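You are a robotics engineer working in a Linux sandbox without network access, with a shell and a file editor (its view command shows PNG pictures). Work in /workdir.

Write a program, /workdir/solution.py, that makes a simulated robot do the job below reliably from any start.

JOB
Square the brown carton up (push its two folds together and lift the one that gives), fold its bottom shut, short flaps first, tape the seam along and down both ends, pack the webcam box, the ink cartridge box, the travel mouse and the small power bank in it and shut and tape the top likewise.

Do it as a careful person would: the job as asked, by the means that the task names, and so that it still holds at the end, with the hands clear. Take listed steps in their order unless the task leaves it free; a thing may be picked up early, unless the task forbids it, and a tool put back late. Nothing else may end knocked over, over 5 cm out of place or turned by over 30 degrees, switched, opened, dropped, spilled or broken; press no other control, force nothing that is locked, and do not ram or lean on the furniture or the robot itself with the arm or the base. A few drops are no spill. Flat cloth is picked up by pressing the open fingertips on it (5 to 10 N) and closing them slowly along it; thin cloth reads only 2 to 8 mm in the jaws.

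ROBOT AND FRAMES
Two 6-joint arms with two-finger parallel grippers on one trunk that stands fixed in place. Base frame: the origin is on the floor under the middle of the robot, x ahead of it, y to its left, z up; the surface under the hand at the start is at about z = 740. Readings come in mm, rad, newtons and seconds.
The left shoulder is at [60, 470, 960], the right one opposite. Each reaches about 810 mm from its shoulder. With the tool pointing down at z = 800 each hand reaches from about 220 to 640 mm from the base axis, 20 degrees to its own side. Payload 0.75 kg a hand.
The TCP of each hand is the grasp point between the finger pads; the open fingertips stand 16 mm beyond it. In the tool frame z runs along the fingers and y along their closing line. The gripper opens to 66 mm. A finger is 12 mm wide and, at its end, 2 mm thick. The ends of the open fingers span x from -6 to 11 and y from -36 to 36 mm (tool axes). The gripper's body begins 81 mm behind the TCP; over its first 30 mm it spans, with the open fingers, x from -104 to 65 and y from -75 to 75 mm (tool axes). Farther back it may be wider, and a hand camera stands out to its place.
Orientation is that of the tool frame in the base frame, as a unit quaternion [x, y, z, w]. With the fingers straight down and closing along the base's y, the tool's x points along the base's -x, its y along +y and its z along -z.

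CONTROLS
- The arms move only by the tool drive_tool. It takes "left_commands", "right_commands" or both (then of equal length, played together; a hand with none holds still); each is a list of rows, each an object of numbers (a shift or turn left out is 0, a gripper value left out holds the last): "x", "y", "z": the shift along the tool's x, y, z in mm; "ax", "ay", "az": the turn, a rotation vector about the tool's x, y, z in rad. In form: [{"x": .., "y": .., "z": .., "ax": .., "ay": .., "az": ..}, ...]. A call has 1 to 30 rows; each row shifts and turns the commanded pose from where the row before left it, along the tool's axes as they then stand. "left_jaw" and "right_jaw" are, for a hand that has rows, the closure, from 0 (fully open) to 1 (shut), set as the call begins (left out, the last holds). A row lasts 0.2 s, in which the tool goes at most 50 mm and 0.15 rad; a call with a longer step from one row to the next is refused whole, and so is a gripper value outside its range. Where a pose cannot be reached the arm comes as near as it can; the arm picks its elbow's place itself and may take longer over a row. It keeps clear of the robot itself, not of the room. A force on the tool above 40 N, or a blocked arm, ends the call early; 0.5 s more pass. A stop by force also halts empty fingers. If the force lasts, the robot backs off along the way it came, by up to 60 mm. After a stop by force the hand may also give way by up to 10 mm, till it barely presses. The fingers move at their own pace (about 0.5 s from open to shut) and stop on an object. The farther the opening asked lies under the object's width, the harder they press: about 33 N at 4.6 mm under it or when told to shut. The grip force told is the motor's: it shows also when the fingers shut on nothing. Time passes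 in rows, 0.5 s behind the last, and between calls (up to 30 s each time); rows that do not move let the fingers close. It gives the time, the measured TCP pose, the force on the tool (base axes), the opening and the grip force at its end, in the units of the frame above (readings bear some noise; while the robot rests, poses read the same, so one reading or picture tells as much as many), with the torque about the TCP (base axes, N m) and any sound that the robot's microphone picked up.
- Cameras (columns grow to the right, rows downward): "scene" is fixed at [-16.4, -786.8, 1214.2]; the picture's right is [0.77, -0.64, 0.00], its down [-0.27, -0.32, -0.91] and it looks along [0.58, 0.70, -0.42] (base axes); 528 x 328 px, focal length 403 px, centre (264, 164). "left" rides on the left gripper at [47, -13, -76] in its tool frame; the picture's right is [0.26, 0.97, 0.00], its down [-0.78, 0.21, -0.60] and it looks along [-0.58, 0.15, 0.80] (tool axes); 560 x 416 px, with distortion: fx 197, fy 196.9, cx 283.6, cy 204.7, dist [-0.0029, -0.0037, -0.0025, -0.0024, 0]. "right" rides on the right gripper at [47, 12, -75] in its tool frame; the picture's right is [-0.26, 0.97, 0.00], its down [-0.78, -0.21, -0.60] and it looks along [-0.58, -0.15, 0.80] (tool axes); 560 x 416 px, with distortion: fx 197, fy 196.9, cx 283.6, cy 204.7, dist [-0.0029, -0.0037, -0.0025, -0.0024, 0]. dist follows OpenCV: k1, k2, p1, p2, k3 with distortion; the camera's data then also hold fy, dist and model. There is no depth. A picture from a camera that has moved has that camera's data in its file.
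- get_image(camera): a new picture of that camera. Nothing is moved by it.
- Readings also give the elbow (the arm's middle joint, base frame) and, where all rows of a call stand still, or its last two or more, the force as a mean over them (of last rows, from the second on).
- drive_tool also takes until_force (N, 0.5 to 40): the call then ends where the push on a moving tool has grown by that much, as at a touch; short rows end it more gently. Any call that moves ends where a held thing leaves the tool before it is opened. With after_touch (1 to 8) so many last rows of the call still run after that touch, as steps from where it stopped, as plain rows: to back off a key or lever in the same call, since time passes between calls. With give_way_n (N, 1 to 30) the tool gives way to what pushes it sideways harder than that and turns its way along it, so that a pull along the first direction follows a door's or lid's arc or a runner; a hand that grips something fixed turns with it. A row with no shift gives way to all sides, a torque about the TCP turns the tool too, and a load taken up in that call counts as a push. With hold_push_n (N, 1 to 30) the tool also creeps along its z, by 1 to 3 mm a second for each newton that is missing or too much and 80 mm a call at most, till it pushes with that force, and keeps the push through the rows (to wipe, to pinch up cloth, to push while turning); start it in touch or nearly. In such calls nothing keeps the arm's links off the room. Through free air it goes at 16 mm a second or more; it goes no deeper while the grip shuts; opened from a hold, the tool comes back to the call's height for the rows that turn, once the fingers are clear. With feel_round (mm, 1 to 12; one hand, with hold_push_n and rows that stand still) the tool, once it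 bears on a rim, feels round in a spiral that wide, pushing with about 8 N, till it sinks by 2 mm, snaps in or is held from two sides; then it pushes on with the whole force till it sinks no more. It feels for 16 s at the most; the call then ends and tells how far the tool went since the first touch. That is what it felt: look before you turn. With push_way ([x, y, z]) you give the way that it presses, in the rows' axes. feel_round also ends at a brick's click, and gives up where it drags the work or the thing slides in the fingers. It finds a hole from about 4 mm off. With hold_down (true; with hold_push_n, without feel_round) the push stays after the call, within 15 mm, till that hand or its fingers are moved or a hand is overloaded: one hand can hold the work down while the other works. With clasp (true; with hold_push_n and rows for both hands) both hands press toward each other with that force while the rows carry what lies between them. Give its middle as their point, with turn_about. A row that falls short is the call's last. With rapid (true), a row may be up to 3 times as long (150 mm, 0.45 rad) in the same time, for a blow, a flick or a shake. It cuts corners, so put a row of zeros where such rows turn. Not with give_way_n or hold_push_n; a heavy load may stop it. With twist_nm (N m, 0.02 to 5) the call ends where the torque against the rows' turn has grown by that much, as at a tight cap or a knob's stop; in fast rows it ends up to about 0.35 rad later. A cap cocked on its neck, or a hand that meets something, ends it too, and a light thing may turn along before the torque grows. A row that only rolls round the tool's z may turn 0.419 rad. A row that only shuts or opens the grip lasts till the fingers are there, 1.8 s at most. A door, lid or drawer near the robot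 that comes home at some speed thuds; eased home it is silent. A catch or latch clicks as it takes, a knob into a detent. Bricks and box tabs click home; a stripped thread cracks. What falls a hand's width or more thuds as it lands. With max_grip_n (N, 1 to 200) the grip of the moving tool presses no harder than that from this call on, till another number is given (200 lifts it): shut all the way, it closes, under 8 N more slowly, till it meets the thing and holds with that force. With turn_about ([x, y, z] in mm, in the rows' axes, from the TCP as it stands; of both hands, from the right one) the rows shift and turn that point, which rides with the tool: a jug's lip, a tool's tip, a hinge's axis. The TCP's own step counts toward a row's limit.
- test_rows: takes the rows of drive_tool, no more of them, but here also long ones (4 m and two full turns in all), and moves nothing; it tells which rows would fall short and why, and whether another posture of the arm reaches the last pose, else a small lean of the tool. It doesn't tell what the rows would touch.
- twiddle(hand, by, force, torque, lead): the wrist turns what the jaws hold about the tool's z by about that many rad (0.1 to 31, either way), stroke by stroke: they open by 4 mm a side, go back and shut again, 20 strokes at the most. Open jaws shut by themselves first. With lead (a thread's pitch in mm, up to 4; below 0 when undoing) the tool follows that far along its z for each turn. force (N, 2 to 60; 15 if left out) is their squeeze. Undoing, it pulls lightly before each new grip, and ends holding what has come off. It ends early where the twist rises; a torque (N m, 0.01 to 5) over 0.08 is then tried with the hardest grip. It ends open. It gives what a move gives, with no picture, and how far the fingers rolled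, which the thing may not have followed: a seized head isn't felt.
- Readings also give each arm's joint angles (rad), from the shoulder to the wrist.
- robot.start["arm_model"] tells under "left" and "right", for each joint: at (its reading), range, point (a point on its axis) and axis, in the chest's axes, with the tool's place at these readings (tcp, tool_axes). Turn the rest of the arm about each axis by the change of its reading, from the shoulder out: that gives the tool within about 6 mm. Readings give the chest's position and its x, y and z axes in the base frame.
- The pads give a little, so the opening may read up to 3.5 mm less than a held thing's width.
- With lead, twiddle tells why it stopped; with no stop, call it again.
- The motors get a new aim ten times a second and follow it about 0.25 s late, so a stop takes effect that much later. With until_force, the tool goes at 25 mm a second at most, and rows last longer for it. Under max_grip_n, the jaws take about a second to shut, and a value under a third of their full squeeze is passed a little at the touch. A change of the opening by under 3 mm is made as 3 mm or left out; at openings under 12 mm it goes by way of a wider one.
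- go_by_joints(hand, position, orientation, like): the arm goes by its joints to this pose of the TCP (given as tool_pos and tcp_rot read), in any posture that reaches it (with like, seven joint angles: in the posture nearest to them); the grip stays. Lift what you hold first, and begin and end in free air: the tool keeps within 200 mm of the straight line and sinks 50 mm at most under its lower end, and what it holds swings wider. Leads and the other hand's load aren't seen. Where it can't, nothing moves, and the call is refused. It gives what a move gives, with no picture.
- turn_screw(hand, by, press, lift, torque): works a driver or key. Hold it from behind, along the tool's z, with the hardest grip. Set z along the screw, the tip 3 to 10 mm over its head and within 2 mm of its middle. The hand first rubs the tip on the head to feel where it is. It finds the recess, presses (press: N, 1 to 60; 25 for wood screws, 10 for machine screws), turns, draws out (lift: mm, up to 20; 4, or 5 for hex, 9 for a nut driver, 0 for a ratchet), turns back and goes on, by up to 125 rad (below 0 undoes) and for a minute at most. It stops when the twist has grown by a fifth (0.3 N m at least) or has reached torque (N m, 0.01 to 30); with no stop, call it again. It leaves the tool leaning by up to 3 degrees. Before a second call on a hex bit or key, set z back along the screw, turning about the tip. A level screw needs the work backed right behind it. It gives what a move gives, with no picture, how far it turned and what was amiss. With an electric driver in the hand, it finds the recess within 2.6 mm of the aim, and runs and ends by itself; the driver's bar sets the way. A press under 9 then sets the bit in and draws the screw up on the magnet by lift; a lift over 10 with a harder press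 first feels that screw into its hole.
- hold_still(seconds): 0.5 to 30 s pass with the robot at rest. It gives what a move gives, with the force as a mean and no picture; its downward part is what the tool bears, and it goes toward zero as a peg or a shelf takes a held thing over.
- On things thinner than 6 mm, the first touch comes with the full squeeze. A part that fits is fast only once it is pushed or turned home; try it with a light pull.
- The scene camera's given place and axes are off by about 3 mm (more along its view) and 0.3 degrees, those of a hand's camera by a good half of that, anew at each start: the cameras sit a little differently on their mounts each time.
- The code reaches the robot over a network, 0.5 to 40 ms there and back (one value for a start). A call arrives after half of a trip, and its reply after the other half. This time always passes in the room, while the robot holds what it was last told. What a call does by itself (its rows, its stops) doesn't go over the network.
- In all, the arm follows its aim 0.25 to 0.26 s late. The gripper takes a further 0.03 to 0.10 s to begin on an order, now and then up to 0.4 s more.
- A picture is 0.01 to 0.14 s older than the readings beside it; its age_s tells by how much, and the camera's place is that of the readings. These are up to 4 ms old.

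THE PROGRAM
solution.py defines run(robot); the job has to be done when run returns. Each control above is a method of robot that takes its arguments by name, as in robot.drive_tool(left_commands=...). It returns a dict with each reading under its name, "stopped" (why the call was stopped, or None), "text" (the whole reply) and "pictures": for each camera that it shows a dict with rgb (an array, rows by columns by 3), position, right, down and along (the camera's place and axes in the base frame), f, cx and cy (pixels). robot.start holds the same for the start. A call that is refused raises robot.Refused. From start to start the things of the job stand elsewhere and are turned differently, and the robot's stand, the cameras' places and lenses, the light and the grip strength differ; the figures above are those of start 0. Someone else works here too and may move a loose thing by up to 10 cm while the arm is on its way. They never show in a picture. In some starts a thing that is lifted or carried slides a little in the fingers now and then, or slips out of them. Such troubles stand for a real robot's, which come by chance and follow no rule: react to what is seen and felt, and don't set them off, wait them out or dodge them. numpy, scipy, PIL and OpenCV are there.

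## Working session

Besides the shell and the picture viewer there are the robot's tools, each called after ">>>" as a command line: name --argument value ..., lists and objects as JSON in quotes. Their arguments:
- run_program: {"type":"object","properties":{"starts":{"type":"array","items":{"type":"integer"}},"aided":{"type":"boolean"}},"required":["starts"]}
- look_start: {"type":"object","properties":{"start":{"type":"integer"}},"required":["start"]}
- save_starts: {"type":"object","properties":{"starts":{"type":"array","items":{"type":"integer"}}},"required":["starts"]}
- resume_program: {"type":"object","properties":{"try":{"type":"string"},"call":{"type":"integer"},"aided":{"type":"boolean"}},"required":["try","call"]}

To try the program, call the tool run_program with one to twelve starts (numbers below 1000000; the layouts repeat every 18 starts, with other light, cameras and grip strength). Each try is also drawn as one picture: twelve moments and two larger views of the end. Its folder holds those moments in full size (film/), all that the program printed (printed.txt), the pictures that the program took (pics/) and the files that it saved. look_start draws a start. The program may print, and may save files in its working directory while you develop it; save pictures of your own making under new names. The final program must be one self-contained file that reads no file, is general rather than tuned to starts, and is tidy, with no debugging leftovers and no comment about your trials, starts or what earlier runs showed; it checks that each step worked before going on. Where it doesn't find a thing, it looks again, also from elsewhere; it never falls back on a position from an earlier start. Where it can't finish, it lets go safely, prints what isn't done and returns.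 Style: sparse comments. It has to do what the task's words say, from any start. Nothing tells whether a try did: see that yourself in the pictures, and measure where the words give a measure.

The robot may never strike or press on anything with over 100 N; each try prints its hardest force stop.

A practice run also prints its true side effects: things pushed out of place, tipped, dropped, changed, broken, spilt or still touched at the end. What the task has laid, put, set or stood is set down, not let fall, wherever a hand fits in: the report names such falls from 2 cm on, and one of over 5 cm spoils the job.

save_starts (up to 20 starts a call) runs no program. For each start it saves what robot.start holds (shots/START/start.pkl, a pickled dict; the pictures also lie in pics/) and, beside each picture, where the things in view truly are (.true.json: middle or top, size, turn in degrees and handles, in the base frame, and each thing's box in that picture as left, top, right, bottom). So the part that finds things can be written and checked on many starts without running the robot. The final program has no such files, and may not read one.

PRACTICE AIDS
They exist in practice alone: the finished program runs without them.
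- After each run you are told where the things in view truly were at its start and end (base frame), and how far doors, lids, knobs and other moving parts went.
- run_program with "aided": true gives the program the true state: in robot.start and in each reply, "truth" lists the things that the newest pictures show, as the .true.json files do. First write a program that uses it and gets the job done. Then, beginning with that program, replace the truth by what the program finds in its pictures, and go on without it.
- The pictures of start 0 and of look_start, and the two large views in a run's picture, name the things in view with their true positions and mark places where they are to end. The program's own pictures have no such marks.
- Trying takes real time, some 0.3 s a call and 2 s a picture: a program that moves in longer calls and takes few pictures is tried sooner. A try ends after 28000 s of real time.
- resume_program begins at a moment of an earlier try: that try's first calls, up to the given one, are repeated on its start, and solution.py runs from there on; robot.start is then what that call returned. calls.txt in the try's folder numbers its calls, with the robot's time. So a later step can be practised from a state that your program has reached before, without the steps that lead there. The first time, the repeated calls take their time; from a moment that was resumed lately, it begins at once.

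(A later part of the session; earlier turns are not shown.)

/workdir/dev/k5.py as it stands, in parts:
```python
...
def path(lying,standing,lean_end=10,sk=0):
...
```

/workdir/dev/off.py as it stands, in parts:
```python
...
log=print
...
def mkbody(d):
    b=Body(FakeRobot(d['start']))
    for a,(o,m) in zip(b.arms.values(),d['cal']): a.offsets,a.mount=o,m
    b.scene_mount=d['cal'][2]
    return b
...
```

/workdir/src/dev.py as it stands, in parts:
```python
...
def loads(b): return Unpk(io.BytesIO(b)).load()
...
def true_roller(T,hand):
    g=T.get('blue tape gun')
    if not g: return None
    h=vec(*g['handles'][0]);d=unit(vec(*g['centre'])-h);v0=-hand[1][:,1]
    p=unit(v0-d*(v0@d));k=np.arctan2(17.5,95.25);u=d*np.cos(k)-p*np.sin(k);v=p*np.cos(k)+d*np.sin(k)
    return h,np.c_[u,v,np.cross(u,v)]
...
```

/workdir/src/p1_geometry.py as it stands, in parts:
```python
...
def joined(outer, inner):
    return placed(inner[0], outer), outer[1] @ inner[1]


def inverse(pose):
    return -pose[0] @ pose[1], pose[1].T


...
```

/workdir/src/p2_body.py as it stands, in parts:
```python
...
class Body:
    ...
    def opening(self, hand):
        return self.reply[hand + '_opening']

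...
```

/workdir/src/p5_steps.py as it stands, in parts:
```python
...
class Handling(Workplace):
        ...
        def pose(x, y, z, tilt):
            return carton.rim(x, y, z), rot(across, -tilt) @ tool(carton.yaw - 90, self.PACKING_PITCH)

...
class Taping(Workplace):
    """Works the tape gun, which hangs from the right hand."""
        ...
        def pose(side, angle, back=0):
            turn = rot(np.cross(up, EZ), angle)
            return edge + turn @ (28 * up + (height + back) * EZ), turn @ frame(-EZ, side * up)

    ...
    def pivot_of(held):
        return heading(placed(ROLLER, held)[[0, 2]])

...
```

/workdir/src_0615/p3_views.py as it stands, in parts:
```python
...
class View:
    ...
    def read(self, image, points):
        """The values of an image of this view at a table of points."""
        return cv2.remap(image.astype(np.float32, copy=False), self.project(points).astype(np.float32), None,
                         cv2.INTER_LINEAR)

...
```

View /workdir/v/a.png

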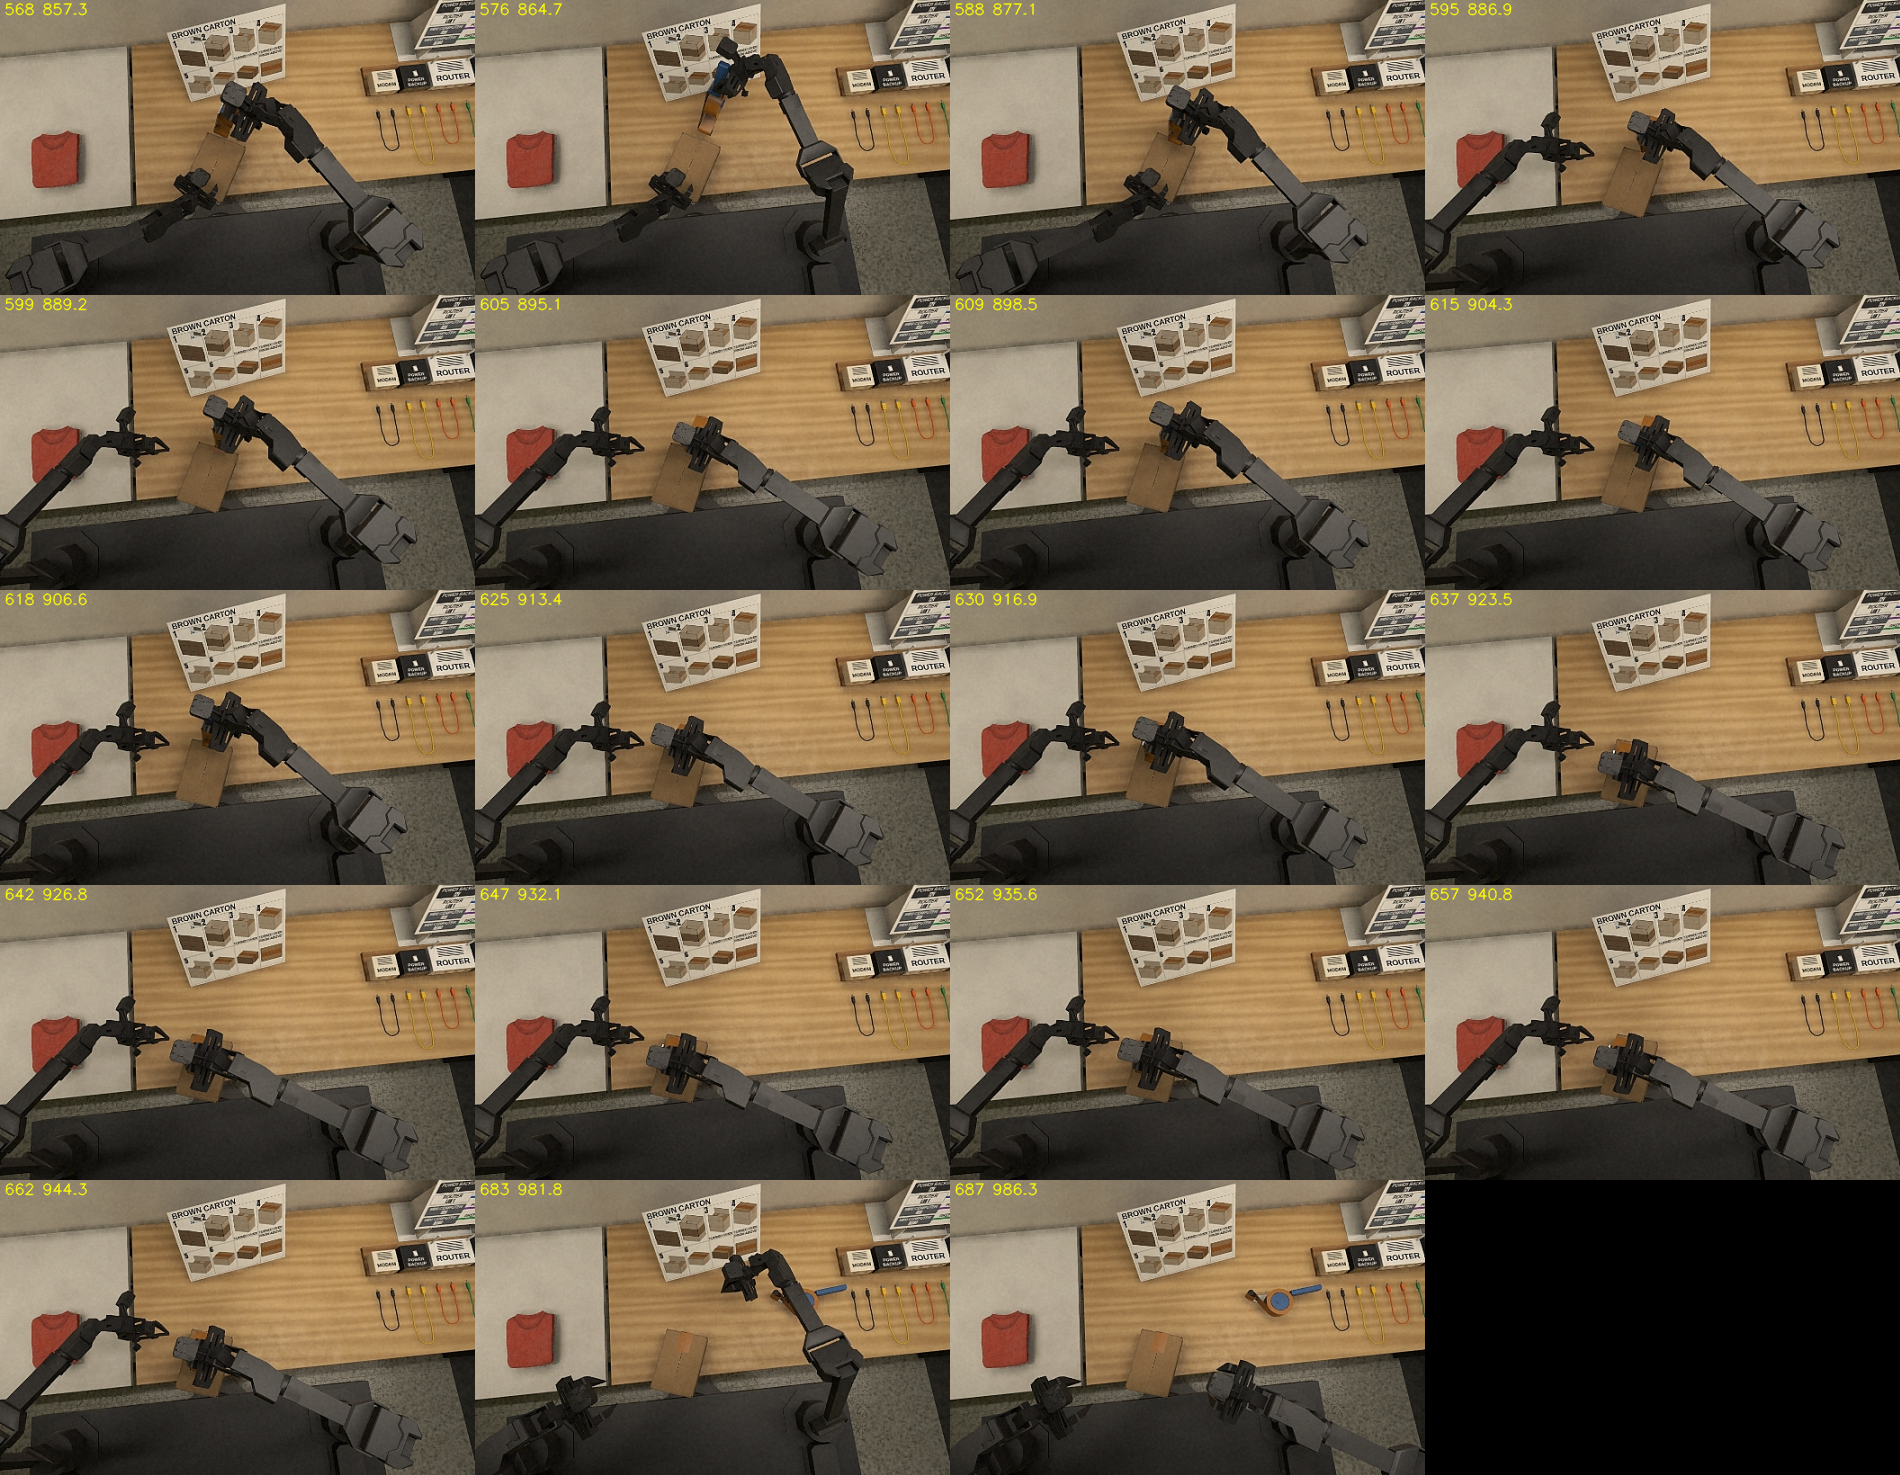

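```bash
cd /workdir; grep -n "left the tool\|slipped out" runs/0[6-9]*/printed.txt | cut -c1-220; cat dev/l.sh; cat src/dev.py
```

```text
runs/072_start23/printed.txt:1:Setback: stopped in row 6 (left hand): the held thing left the tool; the commanded pose is now the measured one
runs/072_start23/printed.txt:2:Setback: stopped in row 5 (left hand): the held thing left the tool; the commanded pose is now the measured one
runs/075_start41/printed.txt:1:Setback: stopped in row 7 (left hand): the held thing left the tool; the commanded pose is now the measured one
runs/075_start43/printed.txt:1:Setback: stopped in row 6 (left hand): the held thing left the tool; the commanded pose is now the measured one
runs/075_start43/printed.txt:2:Setback: stopped in row 7 (left hand): the held thing left the tool; the commanded pose is now the measured one
runs/080_start66/printed.txt:4:Setback: stopped in row 6 (left hand): the held thing left the tool; the commanded pose is now the measured one
runs/082_start56/printed.txt:1:Setback: stopped in row 6 (left hand): the held thing left the tool; the commanded pose is now the measured one
runs/082_start66/printed.txt:1:Setback: stopped in row 5 (left hand): the held thing left the tool; the commanded pose is now the measured one
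runs/082_start66/printed.txt:2:Setback: stopped in row 10 (right hand): the held thing left the tool; the commanded pose is now the measured one
runs/085_start57/printed.txt:1:Setback: stopped in row 6 (left hand): the held thing left the tool; the commanded pose is now the measured one
runs/085_start57/printed.txt:2:Setback: stopped in row 6 (left hand): the held thing left the tool; the commanded pose is now the measured one
runs/085_start59/printed.txt:1:Setback: stopped in row 7 (left hand): the held thing left the tool; the commanded pose is now the measured one
runs/085_start67/printed.txt:1:Setback: stopped in row 19 (right hand): the held thing left the tool; the commanded pose is now the measured one
runs/085_start76/printed.txt:2:Setback: stopped in row 7 (left hand): the held thing left the tool; the commanded pose is now the measured one
runs/085_start82/printed.txt:2:Setback: stopped in row 7 (left hand): the held thing left the tool; the commanded pose is now the measured one
runs/085_start82/printed.txt:3:Setback: stopped in row 26 (right hand): the held thing left the tool; the commanded pose is now the measured one
runs/091_start117/printed.txt:1:Setback: stopped in row 16 (right hand): the held thing left the tool; the commanded pose is now the measured one
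runs/092_start112/printed.txt:1:Setback: stopped in row 6 (left hand): the held thing left the tool; the commanded pose is now the measured one
runs/092_start112/printed.txt:2:Setback: stopped in row 6 (left hand): the held thing left the tool; the commanded pose is now the measured one
#!/bin/bash
# l.sh RUN [from-step]
for f in /workdir/runs/$1*/log.txt; do echo "#### $f"; awk -v s="$2" 's==""||f||$0~"^== "s" "{f=1;print}' $f | grep -v '^  File\|^    [~^]\|^    [a-z]\|^ *[~^]*$' | sed 's/ cpu [0-9.]*//; s/ tilt 0//; s/ lo \[0, 0, 0, 0\]//; s/  */ /g; s/, /,/g' | awk '/^ err/{printf " %s",$0;next}{printf "\n%s",$0}' | cut -c1-210; echo; done


import pickle, time, zlib, base64, traceback, io
class Pk(pickle.Pickler):
    def persistent_id(s,o): return (type(o).__name__,o.__dict__) if type(o).__name__ in('Arm','Carton','Item') else None
class Unpk(pickle.Unpickler):
    def persistent_load(s,p): o=object.__new__(globals()[p[0]]);o.__dict__.update(p[1]);return o
def dumps(o): f=io.BytesIO();Pk(f).dump(o);return f.getvalue()
def loads(b): return Unpk(io.BytesIO(b)).load()
np.set_printoptions(precision=1, suppress=True, linewidth=220)
def log(*a):
    with open('log.txt','a') as f: print(*a,file=f)
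class Spy:
    def __init__(s,r,n=0): s.r=r;s.start=r.start;s.n=s.n0=n;s.T={};s.shots=[];s.last={k:v for k,v in r.start.items() if k not in('pictures','truth')};s.note(r.start)
    def note(s,r):
        for t in r.get('truth') or []: s.T[t['name'].replace('brown carton ','')]=dict(t,n=s.n)
    def fresh(s): return {k:v for k,v in s.T.items() if v['n']>s.n0}
    def __getattr__(s,k):
        if k=='Refused': return s.r.Refused
        def call(**kw):
            s.n+=1;r=getattr(s.r,k)(**kw)
            if k=='get_image':
                s.note(r);p=dict(r['pictures'][kw['camera']]);del p['rgb']
                s.shots.append(dict(n=s.n,n0=s.n0,camera=kw['camera'],pic=p,reply=s.last,T=s.fresh(),tag=TAG[0]))
            else:
                s.n0=s.n;s.last={k:v for k,v in r.items() if k not in('pictures','truth')}
                ex=[l for l in r['text'].split('\n') if 'stopped in' in l or 'out of reach' in l or 'heard' in l or 'left the' in l]
                if [e for e in ex if e.replace(',rip','')!='heard: rip'] or r['stopped']: log('   !!',s.n,r['clock'],(r['stopped'] or '')[:90],[e[:100] for e in ex if 'stopped in' not in e])
            return r
        return call
TAG=['']
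class Halt(BaseException): pass
def true_carton(T,guess):
    sh=T.get('right wall',T.get('left wall',{'now':guess.shear}))['now'];s=75*cos(sh);h=75*sin(sh)
    M={'front':(-s,h+1.5,50.5),'back':(s,-h-1.5,50.5),'left':(-111.5,0,47),'right':(111.5,0,47)};P=[];Q=[];A=[]
    for n,m in M.items():
        for e,k in(('top',1),('bottom',-1)):
            t=T.get('%s %s flap'%(n,e))
            if t: P.append(vec(*m)*(1,1,k));Q.append(t['pivot']);A.append(t['now'])
    if len(P)<3: return None
    P=np.array(P);Q=np.array(Q);R=Rotation.align_vectors(Q-Q.mean(0),P-P.mean(0))[0].as_matrix();C=Q.mean(0)-R@P.mean(0)
    S=max((np.diag(vec(*d)) for d in((1,1,1),(-1,-1,1),(1,-1,-1),(-1,1,-1))),key=lambda S:np.trace(guess.pose[1].T@R@S))
    up,lo=list(guess.upper),list(guess.lower)
    for p,a in zip(P@S,A):
        i=(0 if p[0]<0 else 1) if abs(p[0])>100 else (2 if p[1]>0 else 3)
        (up if p[2]>0 else lo)[i]=a
    return Carton((C,R@S),sh if S[2,2]>0 else 180-sh,tuple(up),tuple(lo))
def show(c): return 'none' if c is None else '%s yaw %.1f tilt %.0f sh %.0f up %s lo %s'%(c.pose[0],c.yaw,min(np.degrees(np.arccos(np.clip(np.abs(c.pose[1][2]),0,1)))),c.shear,np.round(c.upper).astype(int).tolist(),np.round(c.lower).astype(int).tolist())
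def true_roller(T,hand):
    g=T.get('blue tape gun')
    if not g: return None
    h=vec(*g['handles'][0]);d=unit(vec(*g['centre'])-h);v0=-hand[1][:,1]
    p=unit(v0-d*(v0@d));k=np.arctan2(17.5,95.25);u=d*np.cos(k)-p*np.sin(k);v=p*np.cos(k)+d*np.sin(k)
    return h,np.c_[u,v,np.cross(u,v)]
_fit=fit;QUAL=[0]
def fit(*a,**k):
    r=_fit(*a,**k);QUAL[0]=r[1];return r
class Dev(Job):
    OVERRIDE=False;depth=0
    def say(s,*a): r=s.body.robot;log('  %d %.0fs'%(r.n,r.last['clock']),*a)
    def mark(s,what,**k):
        r=s.body.robot;s.marks.append(dict(n=r.n,n0=r.n0,what=what,tag=TAG[0],carton=s.carton,**k))
    def checked(s,what,f,views,*a,**k):
        if s.depth: return f(views,*a,**k)
        s.depth=1;err=None;t=time.process_time();s.mark(what,args=a,kw=k)
        try: out=f(views,*a,**k)
        except Setback as e: err=e
        finally: s.depth=0
        c=s.carton;tr=true_carton(s.body.robot.fresh(),c)
        s.say(what,'q %.2f cpu %.1f'%(QUAL[0],time.process_time()-t),err or '',show(c))
        if tr:
            d=c.pose[0]-tr.pose[0];dy=wrap(c.yaw-tr.yaw);fl=max([abs(c.upper[i]-tr.upper[i]) for i in a[0]]) if what=='flaps' else 0
            bad=err or norm(d[:2])>10 or abs(dy)>4 or fl>10 or (what=='shear' and abs(c.shear-tr.shear)>6)
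            log('        BAD err',d,'%.1f'%dy,'true',show(tr)) if bad else log('            err',d[:2],'%.1f'%dy,*(('sh %.0f'%tr.shear,np.round(tr.upper)) if what!='locate' else ()))
            if bad and s.OVERRIDE and norm(turn_between(tr.pose[1],rot(EZ,tr.yaw-c.yaw)@c.pose[1]))<12:
                s.carton=replace(tr,pose=(tr.pose[0],rot(EZ,tr.yaw-c.yaw)@c.pose[1]),upper=tr.upper if what=='flaps' else c.upper,lower=c.lower)
                return {'locate':s.carton,'shear':tr.shear}.get(what) or min(tr.upper[i] for i in a[0])
        if err: raise err
        return out
    def locate(s,*a,**k): return s.checked('locate',super().locate,*a,**k)
    def see_shear(s,*a,**k): return s.checked('shear',super().see_shear,*a,**k)
    def see_flaps(s,*a,**k): return s.checked('flaps',super().see_flaps,*a,**k)
    def peek(s,what):
        s.body.robot.get_image(camera='scene');s.say(what,'true',show(true_carton(s.body.robot.fresh(),s.carton)),'F',s.body.reply['left_force'],s.body.reply['right_force'])
    def see_item(s,name,views,reach):
        s.mark('item',item=s.items[name],reach=reach);t=time.process_time();it=super().see_item(name,views,reach);tr=s.body.robot.fresh().get(name)
        s.say('item',name[:6],reach,'cpu %.1f'%(time.process_time()-t),it and (it.pose[0][:2].round().tolist(),round(heading(it.pose[1][:,0]))),
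              tr and it and ('err',(it.pose[0]-tr['centre'])[:2].round().tolist(),round(wrap(heading(it.pose[1][:,0])-tr['yaw']-90*(tr['size'][0]<tr['size'][1]),180)),tr['tilt']) or tr and tr['centre'])
        return it
    def still_there(s,item,views,sure):
        s.mark('still',item=item);ok=super().still_there(item,views,sure);tr=s.body.robot.fresh().get(item.name)
        s.say('still',ok,'q %.2f'%QUAL[0],tr and (item.pose[0]-tr['centre'])[:2]);return ok
    def is_packed(s,name):
        ok=super().is_packed(name);s.mark('packed',item=s.items[name]);T=s.body.robot.fresh();t=T.get(name);c=true_carton(T,s.carton) or s.carton
        s.say('packed',name[:6],ok,t and ((placed(vec(*t['centre']),inverse(c.pose))+50.5*EZ).round().tolist(),t['tilt']));return ok
    def tape_cover(s,views):
        s.mark('tape');r=super().tape_cover(views);s.say('tape',r);return r
    def see_gun(s):
        super().see_gun();t=s.body.robot.fresh().get('blue tape gun');s.say('gun at',s.gun[0][:2],round(heading(s.gun[1][:,0])),'true',t and t['handles'][0])
    def gunerr(s):
        h=s.body.pose('right');g=true_roller(s.body.robot.fresh(),h)
        if g:
            c=true_carton(s.body.robot.fresh(),s.carton) or s.carton;X,Y,_=c.pose[1].T;u=g[1][:,0];t=joined(inverse(h),g)
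            log('        err true',placed(placed(ROLLER,g),inverse(c.pose)).round()-50*EZ,'box',(s.carton.pose[0]-c.pose[0])[:2].round(),round(s.carton.yaw-c.yaw,1))
            return t
    def see_gun_in_hand(s,views,span):
        s.mark('gun',held=s.held,span=span);m=s.roller();p=s.pivot_of(s.held);r=super().see_gun_in_hand(views,span);s.held=h=r or s.held;g=joined(s.body.pose('right'),h);X,Y,_=s.carton.pose[1].T;u=g[1][:,0]
        s.say('gun q %.2f'%QUAL[0],'seen',s.roller().round(),'was',m.round(),'piv %.0f/%.0f'%(p,s.pivot_of(h)),'lean %.0f side %.0f'%(np.degrees(np.arctan2(u@X,-u[2])),np.degrees(np.arcsin(u@Y))));t=s.gunerr()
        if span>20 and t: s.say('hang piv %.0f'%s.pivot_of(t),inverse(t)[0].round(),'F',s.body.reply['right_finger_force'])
        return r
    def roll(s,*a,**k):
        r=super().roll(*a,**k);s.say('roll',[np.round(x).tolist() for x in a[-1]],s.body.heard.replace('heard: ','') or '-',s.roller().round(),'op %.1f'%s.body.opening('right'))
        if PEEK and abs(a[-1][0])>120: s.body.look('scene');s.gunerr()
        return r
    def miss(s,hand,flap,along,angle,out):
        r=super().miss(hand,flap,along,angle,out);b=s.body
        if PEEK:
            if b.robot.n==b.robot.n0: b.robot.get_image(camera='scene')
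            c=true_carton(b.robot.fresh(),s.carton)
            if c:
                d=placed(vec(*TIP),b.pose(hand))-c.on_flap(flap,0,0,along)
                t='%s%d %.0f>%.0f m%.0f,%.0f r%.0f'%(hand[0],flap,angle,c.upper[flap],r@s.carton.flap_way(flap,angle+90),r@s.carton.flap_way(flap,angle),d@c.flap_way(flap,c.upper[flap]))
                if s.bn==b.robot.n: open('log.txt','a').write('        err '+t+'\n')
                else: log('   b',b.robot.n,'box',((c.pose[0]-s.carton.pose[0])@s.carton.pose[1])[:2].round().astype(int),'%.0f sh%.0f'%(c.yaw-s.carton.yaw,c.shear),t)
                s.bn=b.robot.n
        return r
    bn=0
    def checkpoint(j,n,nxt):
        r=j.body.robot;TAG[0]=n;log('==',n,'call',r.n,'clock',r.last['clock'],'real %.0f'%(time.time()-j.t0))
        if n in j.saved: return
        j.saved.add(n)
        open('ck_%s.txt'%n,'wb').write(base64.b64encode(zlib.compress(dumps(dict(n=r.n,next=nxt,job={k:v for k,v in j.__dict__.items() if k not in('body','left','right','marks','plan','OVERRIDE','saved','t0','last','leans','fails')},body={k:v for k,v in j.body.__dict__.items() if k not in('robot','reply')})))))
        j.dump()
        if n==j.last: raise Halt
    def dump(j):
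        b=j.body;r=b.robot
        open('data.pkl','wb').write(dumps(dict(shots=r.shots,T=r.T,start=r.last,marks=j.marks,gains=b.gains,cal=[(a.offsets,a.mount) for a in b.arms.values()]+[b.scene_mount])))
    def seal(j):
        j.say('straddle height %.0f'%(j.body.pose('left')[0]-j.straddling(90,0)[0])[2])
        n='seal2' if j.carton.lower[0] else 'seal';j.checkpoint(n,n);super().seal()
    def recover(j,trouble):
        tb=traceback.extract_tb(trouble.__traceback__) if isinstance(trouble,Exception) else []
        j.say('SETBACK',('' if isinstance(trouble,Setback) else 'Error '+type(trouble).__name__+' ')+str(trouble)[:80],'@',' '.join('%s:%d'%(f.name,f.lineno) for f in tb if f.name not in('complete','play','go','checked','roll'))[-110:])
        j.body.look(*CAMERAS);j.carton and log('    true',show(true_carton(j.body.robot.fresh(),j.carton)))
        j.fails+=1
        if j.fails>MAXFAIL: raise Halt
        super().recover(trouble)
PEEK=True;MAXFAIL=4
NAMES='survey clear square stand close tip stand2 pack close2 tidy'.split()
def devrun(robot,resume=None,first=None,last=None,override=False):
    st=loads(zlib.decompress(base64.b64decode(resume))) if resume and robot.start['clock']>1 else None
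    r=Spy(robot,st['n'] if st else 0);j=Dev(r);j.OVERRIDE=override;j.marks=[];b=j.body;j.saved=set();j.t0=time.time();j.last=last;j.fails=0
    if st:
        j.__dict__.update(st['job']);b.__dict__.update(st['body']);j.left,j.right=b.arms.values();j.handled=None;first=first or st['next'];j.backdrop=j.backdrop if j.backdrop is not None else np.zeros((0,3))
        if first in('tip','stand2','pack','close2','seal2'): j.gun_home=j.gun_home or j.gun
    else: first='survey'
    try:
        if first.startswith('seal'):
            j.carton=replace(j.carton,shear=90);first=first.replace('seal','close')
            try: j.seal()
            except Setback as e: j.recover(e)
            j.saved.add(first)
        for n,(_,f) in list(zip(NAMES,j.steps()))[NAMES.index(first):]:
            j.checkpoint(n,n)
            if not j.complete(f): log('GAVE UP',n);break
        else: log('DONE',show(true_carton(r.T,j.carton)))
    except Halt: pass
    except Exception:
        log('FAILED',TAG[0],traceback.format_exc()[-700:])
    log('end call',r.n,'clock',r.last['clock'],'real %.0f'%(time.time()-j.t0));j.dump()
```

```bash
cd /workdir; for r in 082_start66 085_start67 085_start82; do echo "## $r"; dev/l.sh $r | grep -v '^ b ' | grep -B7 -A3 'SETBACK.*right hand.*held' | cut -c1-200; done
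```

```text
## 082_start66
 837 1077s roll [-124,-14,64,[6.0,0.0]] rip [-118. -5. -20.] op 22.1  err true [-124. -8. -26.] box [-3. -0.] 0.3
 839 1078s roll [-124,-26.0,64,[6.0,0.0]] - [-117. -2. -23.] op 22.1  err true [-124. -6. -29.] box [-3. -0.] 0.3
 844 1080s gun q 0.46 seen [-141. -7. -26.] was [-141. -0. -26.] piv 45/43 lean 64 side 1  err true [-149. -2. -33.] box [-3. 0.] -0.0
 846 1083s roll [-124,-28,64,[7.0,0.0]] rip [-116. -3. -34.] op 22.1  err true [-124. 0. -42.] box [-3. 0.] -0.0
 848 1084s roll [-124,-38.0,64,[7.0,0.0]] - [-115. 0. -37.] op 22.4  err true [-123. 3. -45.] box [-3. 0.] -0.0
 !! 852 1089.7 ['heard: snap']
 !! 859 1107.9 stopped in row 10 (right hand): the held thing left the tool; the commanded pose is now th []
 859 1108s SETBACK stopped in row 10 (right hand): the held thing left the tool; the commanded pose @ shut:1832 seal:2031 seal:1774 return_gun:1758
 872 1130s locate q 0.46 [373.4 -71.3 792.4] yaw -28.5 sh 90 up [90,90,90,90] lo [90,90,90,90]  err [-1.8 -0.3] -0.3
 872 1130s tape [80,212,20]
 880 1135s flaps q 0.50 [375. -72. 792.4] yaw -28.0 sh 90 up [90,90,77,83] lo [90,90,90,90]
## 085_start67
 704 882s roll [-124,-14,68,[7.0,0.0]] rip [-110. -3. -15.] op 23.5  err true [-123. 1. -35.] box [3. 0.] -0.1
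 706 883s roll [-124,-30.0,68,[7.0,0.0]] - [-109. 0. -24.] op 23.5  err true [-124. 3. -45.] box [3. 1.] 0.1
 !! 712 888.9 ['heard: snap,rip']
 712 889s roll [-124,-30,68,[8.0,0.0]] snap,rip [-108. -3. -36.] op 23.5  err true [-124. -2. -59.] box [3. 1.] -0.0
 714 890s roll [-124,-46.0,68,[8.0,0.0]] - [-107. 1. -35.] op 23.8  err true [-124. -2. -58.] box [2. 1.] 0.0
 !! 719 896.9 ['heard: snap']
 !! 723 908.7 stopped in row 19 (right hand): the held thing left the tool; the commanded pose is now th []
 723 909s SETBACK stopped in row 19 (right hand): the held thing left the tool; the commanded pose @ shut:1866 seal:2065 seal:1808 return_gun:1789 travel:943 travel:356
 736 926s locate q 0.48 [356.4 -57.7 792.4] yaw -29.1 sh 90 up [90,90,90,90] lo [90,90,90,90]  err [-0. -4.4] -0.8
 736 926s tape [76,212,120]
== tidy call 740 clock 929.5 real 1446
## 085_start82
 953 1253s roll [-124,-14,64,[6.0,0.0]] rip [-118. -0. -19.] op 22.1  err true [-124. -6. -27.] box [-2. 1.] 1.3
 955 1254s roll [-124,-29.0,64,[6.0,0.0]] - [-116. 0. -25.] op 22.3  err true [-124. -8. -34.] box [-2. 1.] 1.3
 960 1259s roll [-124,-30,64,[7.0,0.0]] rip [-114. -2. -38.] op 22.8  err true [-123. -7. -49.] box [-2. 2.] 1.5
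 !! 962 1260.1 ['heard: snap,rip']
 962 1260s roll [-124,-43.0,64,[7.0,0.0]] snap,rip [-112. 1. -45.] op 22.8  err true [-125. -5. -59.] box [-2. 2.] 1.5
 !! 966 1266.0 ['heard: snap']
 !! 970 1279.2 stopped in row 26 (right hand): the held thing left the tool; the commanded pose is now th []
 970 1279s SETBACK stopped in row 26 (right hand): the held thing left the tool; the commanded pose @ shut:1866 seal:2065 seal:1808 return_gun:1789 travel:943 travel:356
 983 1298s locate q 0.45 [362.7 -53.2 792.4] yaw -27.2 sh 90 up [90,90,90,90] lo [90,90,90,90]  err [-3.3 6.3] 1.5
 983 1298s tape [92,212,104]
== tidy call 987 clock 1302.0 real 1898
```

```bash
cd /workdir; cat runs/091_start117/printed.txt | cut -c1-200; tail -75 runs/091_start117/calls.txt | awk '{printf "%s:%s:%s ", $1,$2,substr($4,1,3)}'
```

```text
Setback: stopped in row 16 (right hand): the held thing left the tool; the commanded pose is now the measured one
Setback: a pose was out of reach
Setback: a pose was out of reach
Setback: a pose was out of reach
Setback: a pose was out of reach
Setback: a pose was out of reach
Setback: a pose was out of reach
Setback: a pose was out of reach
Setback: no further try is left
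Not done: putting the tape gun back
662:959.6:dri 663:962.5:dri 664:966.7:dri 665:968.0:dri 666:969.3:dri 667:973.0:dri 668:973.0:get 669:973.1:get 670:973.1:get 671:976.7:dri 672:976.7:get 673:976.7:get 674:976.7:get 675:980.1:dri 676:980.1:get 677:980.1:get 678:982.3:dri 679:982.3:get 680:982.3:get 681:985.1:dri 682:985.1:get 683:985.1:get 684:1000.7:dri 685:1002.0:dri 686:1002.9:dri 687:1004.4:dri 688:1006.5:dri 689:1010.2:dri 690:1012.0:dri 691:1014.9:dri 692:1015.6:dri 693:1016.9:dri 694:1017.6:dri 695:1022.6:dri 696:1023.7:dri 697:1025.0:dri 698:1026.5:dri 699:1027.6:dri 700:1028.9:dri 701:1029.8:dri 702:1031.0:dri 703:1032.1:dri 704:1033.4:dri 705:1034.5:dri 706:1035.8:dri 707:1036.7:dri 708:1038.2:dri 709:1039.4:dri 710:1040.7:dri 711:1041.8:dri 712:1043.1:dri 713:1044.0:dri 714:1045.3:dri 715:1046.5:dri 716:1047.8:dri 717:1048.9:dri 718:1050.2:dri 719:1051.1:dri 720:1052.5:dri 721:1053.6:dri 722:1055.0:dri 723:1056.1:dri 724:1057.4:dri 725:1058.3:dri 726:1059.6:dri 727:1060.7:dri 728:1062.0:dri 729:1063.2:dri 730:1064.5:dri 731:1065.4:dri 732:1066.5:dri 733:1067.8:dri 734:1068.7:dri 735:1070.0:dri 736:1071.0:dri 
```

```bash
cd /workdir; cat dev/off.py | head -40; ls runs | grep -E '^08[2-9]' | tr '\n' ' '
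```

```text
import glob,pickle,sys,time,os
for f in sorted(glob.glob('/workdir/src/p[0-9]*.py')): exec(compile(open(f).read(),f,'exec'))
exec(compile(open('/workdir/src/dev.py').read(),'dev.py','exec'))
log=print
class FakeRobot:
    def __init__(s,start): s.start=start
def mkbody(d):
    b=Body(FakeRobot(d['start']))
    for a,(o,m) in zip(b.arms.values(),d['cal']): a.offsets,a.mount=o,m
    b.scene_mount=d['cal'][2]
    return b
def mkview(b,s):
    b.reply=s['reply'];p=dict(s['pic']);p['rgb']=cv2.imdecode(p['rgb'],1) if 'rgb' in p else cv2.imread(s['file'])[...,::-1].copy();v=View(b,s['camera'],p);v.T=s['T'];v.n=s['n'];v.n0=s.get('n0');v.tag=s['tag'];return v
def load(run,lo=0,hi=9999,tag=None):
    f=glob.glob('/workdir/runs/%s/data.pkl'%run)[0];d=loads(open(f,'rb').read());b=mkbody(d);b.dir=os.path.dirname(f);b.marks=d.get('marks');b.gains=d.get('gains',b.gains)
    F=sorted(glob.glob(b.dir+'/pics/*.png'),key=lambda f:int(os.path.basename(f).split('_')[0]))
    for s,f in zip(d['shots'][::-1],F[::-1]): s['file']=f
    return b,[mkview(b,s) for s in d['shots'] if lo<=s['n']<=hi and tag in(None,s['tag'])],d['T']
def tile(ims,cols,out='/workdir/v/a.png',scale=1):
    if scale!=1: ims=[cv2.resize(i,None,fx=scale,fy=scale,interpolation=cv2.INTER_AREA if scale<1 else cv2.INTER_CUBIC) for i in ims]
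    h=max(i.shape[0] for i in ims); w=max(i.shape[1] for i in ims)
    M=np.zeros((h*((len(ims)+cols-1)//cols),w*min(cols,len(ims)),3),np.uint8)
    for k,i in enumerate(ims): M[k//cols*h:k//cols*h+i.shape[0],k%cols*w:k%cols*w+i.shape[1]]=i
    cv2.imwrite(out,M[...,::-1])
def line(im,v,P,col=(255,255,0),closed=True,S=1):
    p=v.project(np.asarray(P,float))
    if (p>-9000).all(): cv2.polylines(im,[(((p+.5)*S-.5)*16).round().astype(np.int32)],closed,col,1,cv2.LINE_AA,4)
def drawbox(im,v,t,col=(255,255,0),S=1):
    h=vec(*t['size'])/2;R=rot(EZ,t['yaw']);c=vec(*t['centre'])
    for z in(-1,1): line(im,v,c+vec((-1,-1,z),(1,-1,z),(1,1,z),(-1,1,z))*h@R.T,col,S=S)

def overlay(v,lumps,pose,col=(255,255,0),im=None,screens=()):
    im=v.rgb.copy() if im is None else im
    for p in v.project(trace(v,lumps,pose,screens)[0]).round().astype(int): im[p[1],p[0]]=col
    return im
def label(im,t): im=im.copy();cv2.putText(im,str(t),(4,14),0,.5,(255,255,0),1,cv2.LINE_AA);return im
def marks(run,what):
    b,V,T=load(run)
    for m in b.marks:
        if m['what'] in what.split():
082_start55 082_start56 082_start57 082_start60 082_start61 082_start63 082_start65 082_start66 082_start68 082_start69 082_start70 082_start71 083_start56 084_start56 085_start54 085_start56 085_start57 085_start59 085_start60 085_start63 085_start67 085_start68 085_start71 085_start73 085_start76 085_start82 086_start67 087_start67 088_start67 089_start68 
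```

```bash
cd /workdir; export OMP_NUM_THREADS=1 OPENBLAS_NUM_THREADS=1; cat > dev/m15.py <<'E'
exec(open('/workdir/dev/off.py').read())
for run in sorted(glob.glob('/workdir/runs/08[25]_*')):
    d=loads(open(run+'/data.pkl','rb').read());b=mkbody(d);rows=[]
    for s in d['shots']:
        b.reply=s['reply'];op=b.opening('right')
        if 10<op<40 and 'blue tape gun' in s['T']:
            h=b.pose('right');g=true_roller(s['T'],h);t=joined(inverse(h),g)
            rows.append((s['n'],s['tag'],op,b.reply['right_finger_force'],inverse(t)[0],Taping.pivot_of(t)))
    drop='right hand): the held' in open(run+'/log.txt').read()
    print(os.path.basename(run),'DROP' if drop else '')
    groups=[]
    for r in rows:
        if not groups or r[0]-groups[-1][-1][0]>25: groups.append([])
        groups[-1].append(r)
    for g in groups:
        print('    ',g[0][1],' '.join('[%d op %.1f F %.0f %s p%.0f]'%(r[0],r[2],r[3],r[4].round().astype(int).tolist(),r[5]) for r in (g[0],g[len(g)//2],g[-1])))
E
python dev/m15.py
```

```text
082_start55 
     seal [303 op 21.7 F 32 [29, 2, -6] p53] [333 op 21.7 F 33 [24, 2, -6] p53] [361 op 22.2 F 33 [27, -1, -7] p52]
     seal2 [678 op 21.7 F 32 [37, 2, -9] p48] [709 op 21.7 F 33 [35, 2, -9] p45] [735 op 22.4 F 33 [38, 0, -9] p44]
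082_start56 
     seal [308 op 21.7 F 30 [36, 0, -6] p51] [339 op 21.7 F 31 [34, -1, -5] p47] [375 op 23.5 F 31 [36, -1, -4] p43]
082_start57 
     seal [339 op 21.7 F 33 [36, 3, -2] p52] [390 op 21.7 F 33 [37, 2, -4] p49] [431 op 22.4 F 33 [38, 2, -4] p46]
     seal [485 op 21.7 F 32 [36, 3, -5] p49] [540 op 21.7 F 33 [38, 2, -7] p44] [586 op 22.8 F 33 [38, 3, -8] p41]
     seal [641 op 21.7 F 33 [36, 3, -6] p49] [693 op 21.7 F 33 [37, 3, -9] p44] [732 op 22.4 F 33 [37, 2, -8] p40]
     seal [787 op 21.7 F 32 [36, 4, -4] p50] [839 op 21.7 F 32 [38, 3, -7] p46] [883 op 22.8 F 33 [35, 2, -7] p46]
     seal [937 op 21.7 F 32 [37, 3, 0] p51] [964 op 21.7 F 33 [35, 4, 0] p51] [990 op 22.0 F 33 [39, 2, -3] p51]
     seal2 [1298 op 21.7 F 33 [36, 3, -4] p50] [1330 op 21.7 F 32 [34, 3, -5] p47] [1360 op 22.0 F 33 [36, 2, -6] p46]
082_start60 
     seal [303 op 21.8 F 25 [40, 7, 0] p43] [333 op 21.8 F 24 [35, 7, -2] p42] [362 op 22.5 F 26 [40, 1, -4] p42]
     seal2 [659 op 21.8 F 25 [31, 7, -2] p53] [719 op 22.0 F 25 [23, 2, -8] p51] [763 op 23.5 F 25 [22, 3, -8] p50]
     seal2 [818 op 21.8 F 25 [40, 7, -3] p48] [850 op 21.8 F 25 [36, 7, -5] p48] [886 op 23.0 F 25 [39, 2, -6] p43]
082_start61 
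     seal [297 op 21.8 F 30 [36, 2, -9] p47] [326 op 21.8 F 30 [34, 2, -9] p47] [361 op 23.0 F 30 [37, 0, -8] p41]
     seal2 [650 op 21.8 F 30 [38, 2, -9] p48] [679 op 21.8 F 29 [35, 3, -9] p47] [713 op 23.0 F 30 [38, 1, -8] p44]
082_start63 
     seal [341 op 21.7 F 33 [35, 1, -9] p49] [371 op 21.7 F 32 [33, 1, -8] p47] [399 op 22.0 F 33 [35, 1, -7] p48]
     seal2 [702 op 21.7 F 32 [34, 0, -11] p46] [734 op 21.7 F 33 [33, 1, -11] p45] [763 op 22.4 F 33 [32, 1, -9] p43]
082_start65 
     seal [353 op 21.8 F 33 [34, -6, -5] p50] [387 op 21.8 F 32 [32, -6, -5] p47] [422 op 22.6 F 33 [30, -2, -5] p44]
     seal2 [718 op 21.8 F 32 [32, -6, -4] p51] [760 op 21.8 F 33 [32, -6, -3] p47] [796 op 22.6 F 33 [29, -4, -3] p45]
082_start66 DROP
     seal [275 op 21.6 F 32 [34, -2, -5] p52] [308 op 21.6 F 33 [32, -2, -5] p50] [343 op 22.1 F 33 [30, -3, -4] p48]
     seal2 [673 op 21.6 F 32 [35, -2, -7] p50] [705 op 21.6 F 33 [34, -2, -7] p47] [735 op 22.4 F 33 [33, -3, -6] p46]
     seal2 [789 op 21.6 F 32 [35, -2, -8] p48] [822 op 21.6 F 33 [33, -2, -8] p46] [849 op 22.4 F 33 [32, -4, -8] p44]
     seal2 [906 op 21.6 F 32 [33, -2, -3] p53] [947 op 21.6 F 32 [34, -2, -3] p49] [983 op 22.1 F 33 [33, -3, -3] p47]
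082_start68 
     seal [350 op 21.8 F 23 [39, 3, -7] p43] [379 op 21.8 F 24 [36, 3, -8] p42] [407 op 24.0 F 29 [42, 0, -9] p33]
082_start69 
     seal [277 op 21.8 F 32 [37, -2, -7] p46] [307 op 21.8 F 31 [35, -1, -7] p45] [334 op 22.2 F 31 [30, -1, -6] p45]
     seal2 [634 op 21.8 F 32 [36, -1, -10] p47] [668 op 21.8 F 31 [27, -2, -11] p48] [701 op 22.6 F 32 [21, -1, -11] p47]
082_start70 
     seal [302 op 21.8 F 32 [31, -5, -4] p50] [332 op 21.8 F 32 [30, -5, -2] p48] [360 op 22.7 F 33 [30, 1, -1] p48]
     seal2 [659 op 21.8 F 32 [32, -5, -3] p51] [689 op 21.8 F 33 [30, -5, -2] p45] [725 op 22.4 F 33 [29, 0, 0] p43]
082_start71 
     seal [274 op 21.8 F 24 [36, 1, -9] p47] [312 op 21.8 F 24 [33, 0, -9] p43] [343 op 25.5 F 24 [37, 1, -7] p29]
     seal2 [641 op 21.8 F 24 [44, 1, -2] p5] [642 op 21.8 F 24 [44, 1, -2] p5] [642 op 21.8 F 24 [44, 1, -2] p5]
     seal2 [671 op 21.8 F 19 [38, 1, -9] p47] [708 op 21.8 F 24 [36, 0, -8] p40] [743 op 23.3 F 25 [35, 0, -8] p39]
085_start54 
     seal [293 op 21.8 F 20 [40, 5, -15] p45] [315 op 21.8 F 20 [35, 5, -17] p45] [332 op 24.6 F 20 [31, 4, -18] p44]
     seal [421 op 21.8 F 20 [40, 5, -15] p46] [445 op 21.8 F 19 [35, 6, -17] p45] [464 op 24.4 F 20 [31, 4, -17] p44]
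     seal [566 op 21.8 F 20 [41, 5, -16] p44] [589 op 21.8 F 20 [36, 5, -17] p44] [606 op 24.8 F 20 [32, 4, -17] p42]
     seal [695 op 21.8 F 20 [40, 5, -15] p45] [731 op 21.8 F 20 [36, 5, -15] p44] [775 op 25.6 F 21 [37, 3, -14] p36]
     seal2 [1081 op 21.8 F 21 [38, 5, -12] p47] [1121 op 21.8 F 19 [30, 4, -16] p44] [1160 op 23.6 F 20 [28, 2, -14] p39]
085_start56 
     seal [299 op 21.7 F 31 [36, 0, -6] p50] [334 op 21.7 F 31 [34, 0, -6] p49] [377 op 22.9 F 31 [30, -1, -5] p46]
     seal2 [723 op 21.7 F 31 [37, 0, -10] p46] [756 op 21.7 F 31 [32, -1, -10] p45] [798 op 22.6 F 32 [31, -1, -9] p44]
085_start57 
     seal [362 op 21.7 F 33 [30, 3, -1] p55] [394 op 21.7 F 33 [28, 3, -1] p53] [431 op 22.0 F 33 [32, 2, -3] p51]
     seal2 [767 op 21.7 F 32 [34, 3, -4] p50] [796 op 21.7 F 32 [31, 3, -4] p48] [825 op 22.4 F 33 [34, 2, -7] p46]
085_start59 
     seal [316 op 21.6 F 28 [29, -2, -1] p54] [354 op 21.6 F 29 [27, -2, -1] p53] [390 op 22.8 F 28 [28, -1, 0] p53]
     seal2 [701 op 21.6 F 28 [31, -2, -4] p51] [729 op 21.6 F 28 [29, -2, -5] p49] [757 op 22.8 F 28 [29, -1, -4] p50]
085_start60 
     seal [307 op 21.8 F 25 [40, 6, -3] p46] [345 op 21.8 F 25 [36, 6, -5] p45] [383 op 24.0 F 25 [37, 2, -7] p37]
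     seal2 [696 op 21.8 F 25 [39, 6, -3] p47] [724 op 21.8 F 25 [36, 5, -4] p45] [760 op 23.2 F 25 [37, 1, -6] p42]
085_start63 
     seal [314 op 21.7 F 33 [36, 1, -11] p47] [342 op 21.7 F 32 [34, 2, -11] p46] [373 op 22.0 F 33 [35, 0, -9] p46]
     seal2 [669 op 21.7 F 32 [37, 2, -11] p47] [698 op 21.7 F 32 [34, 1, -10] p45] [730 op 22.4 F 33 [35, 0, -9] p44]
085_start67 DROP
     seal [247 op 21.6 F 23 [30, 2, -4] p50] [286 op 21.8 F 23 [27, 2, -6] p50] [335 op 24.2 F 23 [27, -1, -9] p43]
     seal2 [630 op 21.8 F 23 [31, 2, 12] p53] [671 op 21.8 F 23 [21, 2, 10] p51] [715 op 23.8 F 23 [17, -2, 6] p43]
085_start68 
     seal [313 op 21.8 F 29 [45, 3, -3] p4] [321 op 21.8 F 29 [43, -1, -3] p6] [323 op 21.8 F 29 [43, -1, -3] p6]
     seal [357 op 21.8 F 29 [43, 1, -6] p13] [358 op 21.8 F 29 [43, 1, -6] p13] [359 op 21.8 F 29 [43, 1, -6] p14]
085_start71 
     seal [274 op 21.8 F 23 [37, 1, -7] p47] [308 op 21.8 F 24 [34, 1, -7] p45] [350 op 24.0 F 24 [37, 0, -6] p39]
     seal2 [651 op 21.8 F 24 [34, 1, -7] p49] [684 op 21.8 F 24 [33, 1, -6] p47] [724 op 23.8 F 24 [32, 0, -6] p42]
085_start73 
     seal [312 op 21.6 F 32 [38, 3, -7] p49] [341 op 21.6 F 32 [37, 2, -7] p48] [372 op 22.6 F 33 [41, -1, -8] p47]
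     seal2 [688 op 21.6 F 33 [37, 3, -8] p48] [718 op 21.6 F 32 [35, 3, -8] p47] [746 op 22.3 F 34 [39, 0, -8] p47]
085_start76 
     seal [307 op 21.7 F 26 [32, -1, -2] p51] [339 op 21.7 F 26 [29, -2, -1] p49] [378 op 23.6 F 26 [35, 0, -4] p44]
     seal2 [714 op 21.7 F 26 [26, -1, 0] p53] [750 op 21.7 F 26 [25, -1, 0] p52] [787 op 23.2 F 27 [25, 0, -4] p49]
085_start82 DROP
     seal [280 op 21.6 F 26 [41, -2, -4] p31] [305 op 21.8 F 26 [43, -1, -5] p32] [323 op 24.7 F 26 [39, -2, -5] p32]
     seal [418 op 21.6 F 26 [41, -3, -5] p25] [419 op 21.6 F 26 [41, -3, -5] p25] [419 op 21.6 F 26 [41, -3, -5] p25]
     seal [447 op 21.6 F 26 [35, -3, -10] p48] [477 op 21.6 F 26 [32, -3, -9] p47] [516 op 23.3 F 26 [29, -2, -5] p45]
     seal2 [866 op 21.6 F 26 [41, -3, -8] p16] [867 op 21.6 F 26 [41, -3, -8] p16] [867 op 21.6 F 26 [41, -3, -8] p16]
     seal2 [894 op 21.6 F 26 [38, -3, -9] p49] [927 op 21.8 F 26 [36, -2, -9] p49] [963 op 22.8 F 26 [31, -3, -5] p46]
```

```bash
cd /workdir; cat src/mk.py; cat src/x1.py; sed -n '712,726p' runs/085_start67/calls.txt; sed -n '960,972p' runs/085_start82/calls.txt; sed -n '655,668p' runs/091_start117/calls.txt
```

```text
"""python src/mk.py [RUN:STEP ...] [first=STEP] [last=STEP] [ov] [x=extra.py]"""
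import sys,glob,subprocess
a=[x.split(':') for x in sys.argv[1:] if ':' in x];k=dict(x.split('=') for x in sys.argv[1:] if '=' in x);ck={}
for run,step in a:
    d=glob.glob('/workdir/runs/%s'%run)[0];l=[l.split() for l in open(d+'/log.txt') if l.startswith("== "+step+" ")][0]
    ck[float(l[5])]=open(d+'/ck_%s.txt'%step).read();print(run,step,'call',l[3])
open('/workdir/src/e.py','w').write('def run(robot):\n    ck=%r\n    devrun(robot,ck and ck[min(ck,key=lambda t:abs(t-robot.start["clock"]))],%r,%r,%r)\n'%(ck,k.get('first'),k.get('last'),'ov' in sys.argv))
subprocess.run([sys.executable,'/workdir/src/build.py','dev.py']+([k['x']] if 'x' in k else [])+['e.py'],check=True)

def pop(s, lean):
    body, flat = s.body, s.carton
    def finger(overlap, height):
        return on(flat.spot + (268 - overlap) * toward(flat.yaw) + height * EZ, tool(flat.yaw + 190, lean), BACK_OF_TIP)
    def note(w):
        body.robot.get_image(camera='scene');c=true_carton(body.robot.fresh(),flat);r=body.reply
        t=placed(vec(*BACK_OF_TIP),body.pose('right'))-flat.spot;l=placed(vec(*TIP),body.pose('left'))-flat.spot;a=toward(flat.yaw)
        log(w,'R ov %.1f z %.1f'%(268-t@a,t[2]),r['right_force'],'L %.1f z %.1f'%(l@a+122,l[2]),r['left_force'],c and 'sh %.0f slid %.0f'%(c.shear,(c.spot-flat.spot)@a))
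    s.travel(left=moved(s.stop_finger(30), 75 * EZ), right=finger(-12, 65), left_jaw=1, right_jaw=1)
    body.settle(*HANDS);note('above')
    body.go(left=s.stop_finger(30), right=finger(-12, -4), step=15, rest=1);note('down')
    for o,h in ((-4,-3),(4,-2),(11,-1),(18,0),(20,6),(22,12),(23,18),(25,26),(26,33)):
        body.go(right=finger(o,h),step=8,rest=1);note((o,h))
    raise Halt
Dev.pop=pop
712 888.9 s drive_tool
713 888.9 s get_image
714 890.0 s drive_tool
715 890.0 s get_image
716 891.4 s drive_tool
717 892.3 s drive_tool
718 893.2 s drive_tool
719 896.9 s drive_tool
720 899.2 s drive_tool
721 900.8 s drive_tool
722 903.9 s drive_tool
723 908.7 s drive_tool
724 908.8 s get_image
725 908.8 s get_image
726 908.8 s get_image
960 1259.0 s drive_tool
961 1259.0 s get_image
962 1260.1 s drive_tool
963 1260.2 s get_image
964 1261.5 s drive_tool
965 1262.4 s drive_tool
966 1266.0 s drive_tool
967 1268.3 s drive_tool
968 1269.8 s drive_tool
969 1273.0 s drive_tool
970 1279.2 s drive_tool
971 1279.2 s get_image
972 1279.2 s get_image
655 942.5 s drive_tool
656 943.4 s drive_tool
657 946.7 s drive_tool
658 949.0 s drive_tool
659 950.6 s drive_tool
660 953.7 s drive_tool
661 957.7 s drive_tool
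662 959.6 s drive_tool
663 962.5 s drive_tool
664 966.7 s drive_tool
665 968.0 s drive_tool
666 969.3 s drive_tool
667 973.0 s drive_tool
668 973.0 s get_image
```

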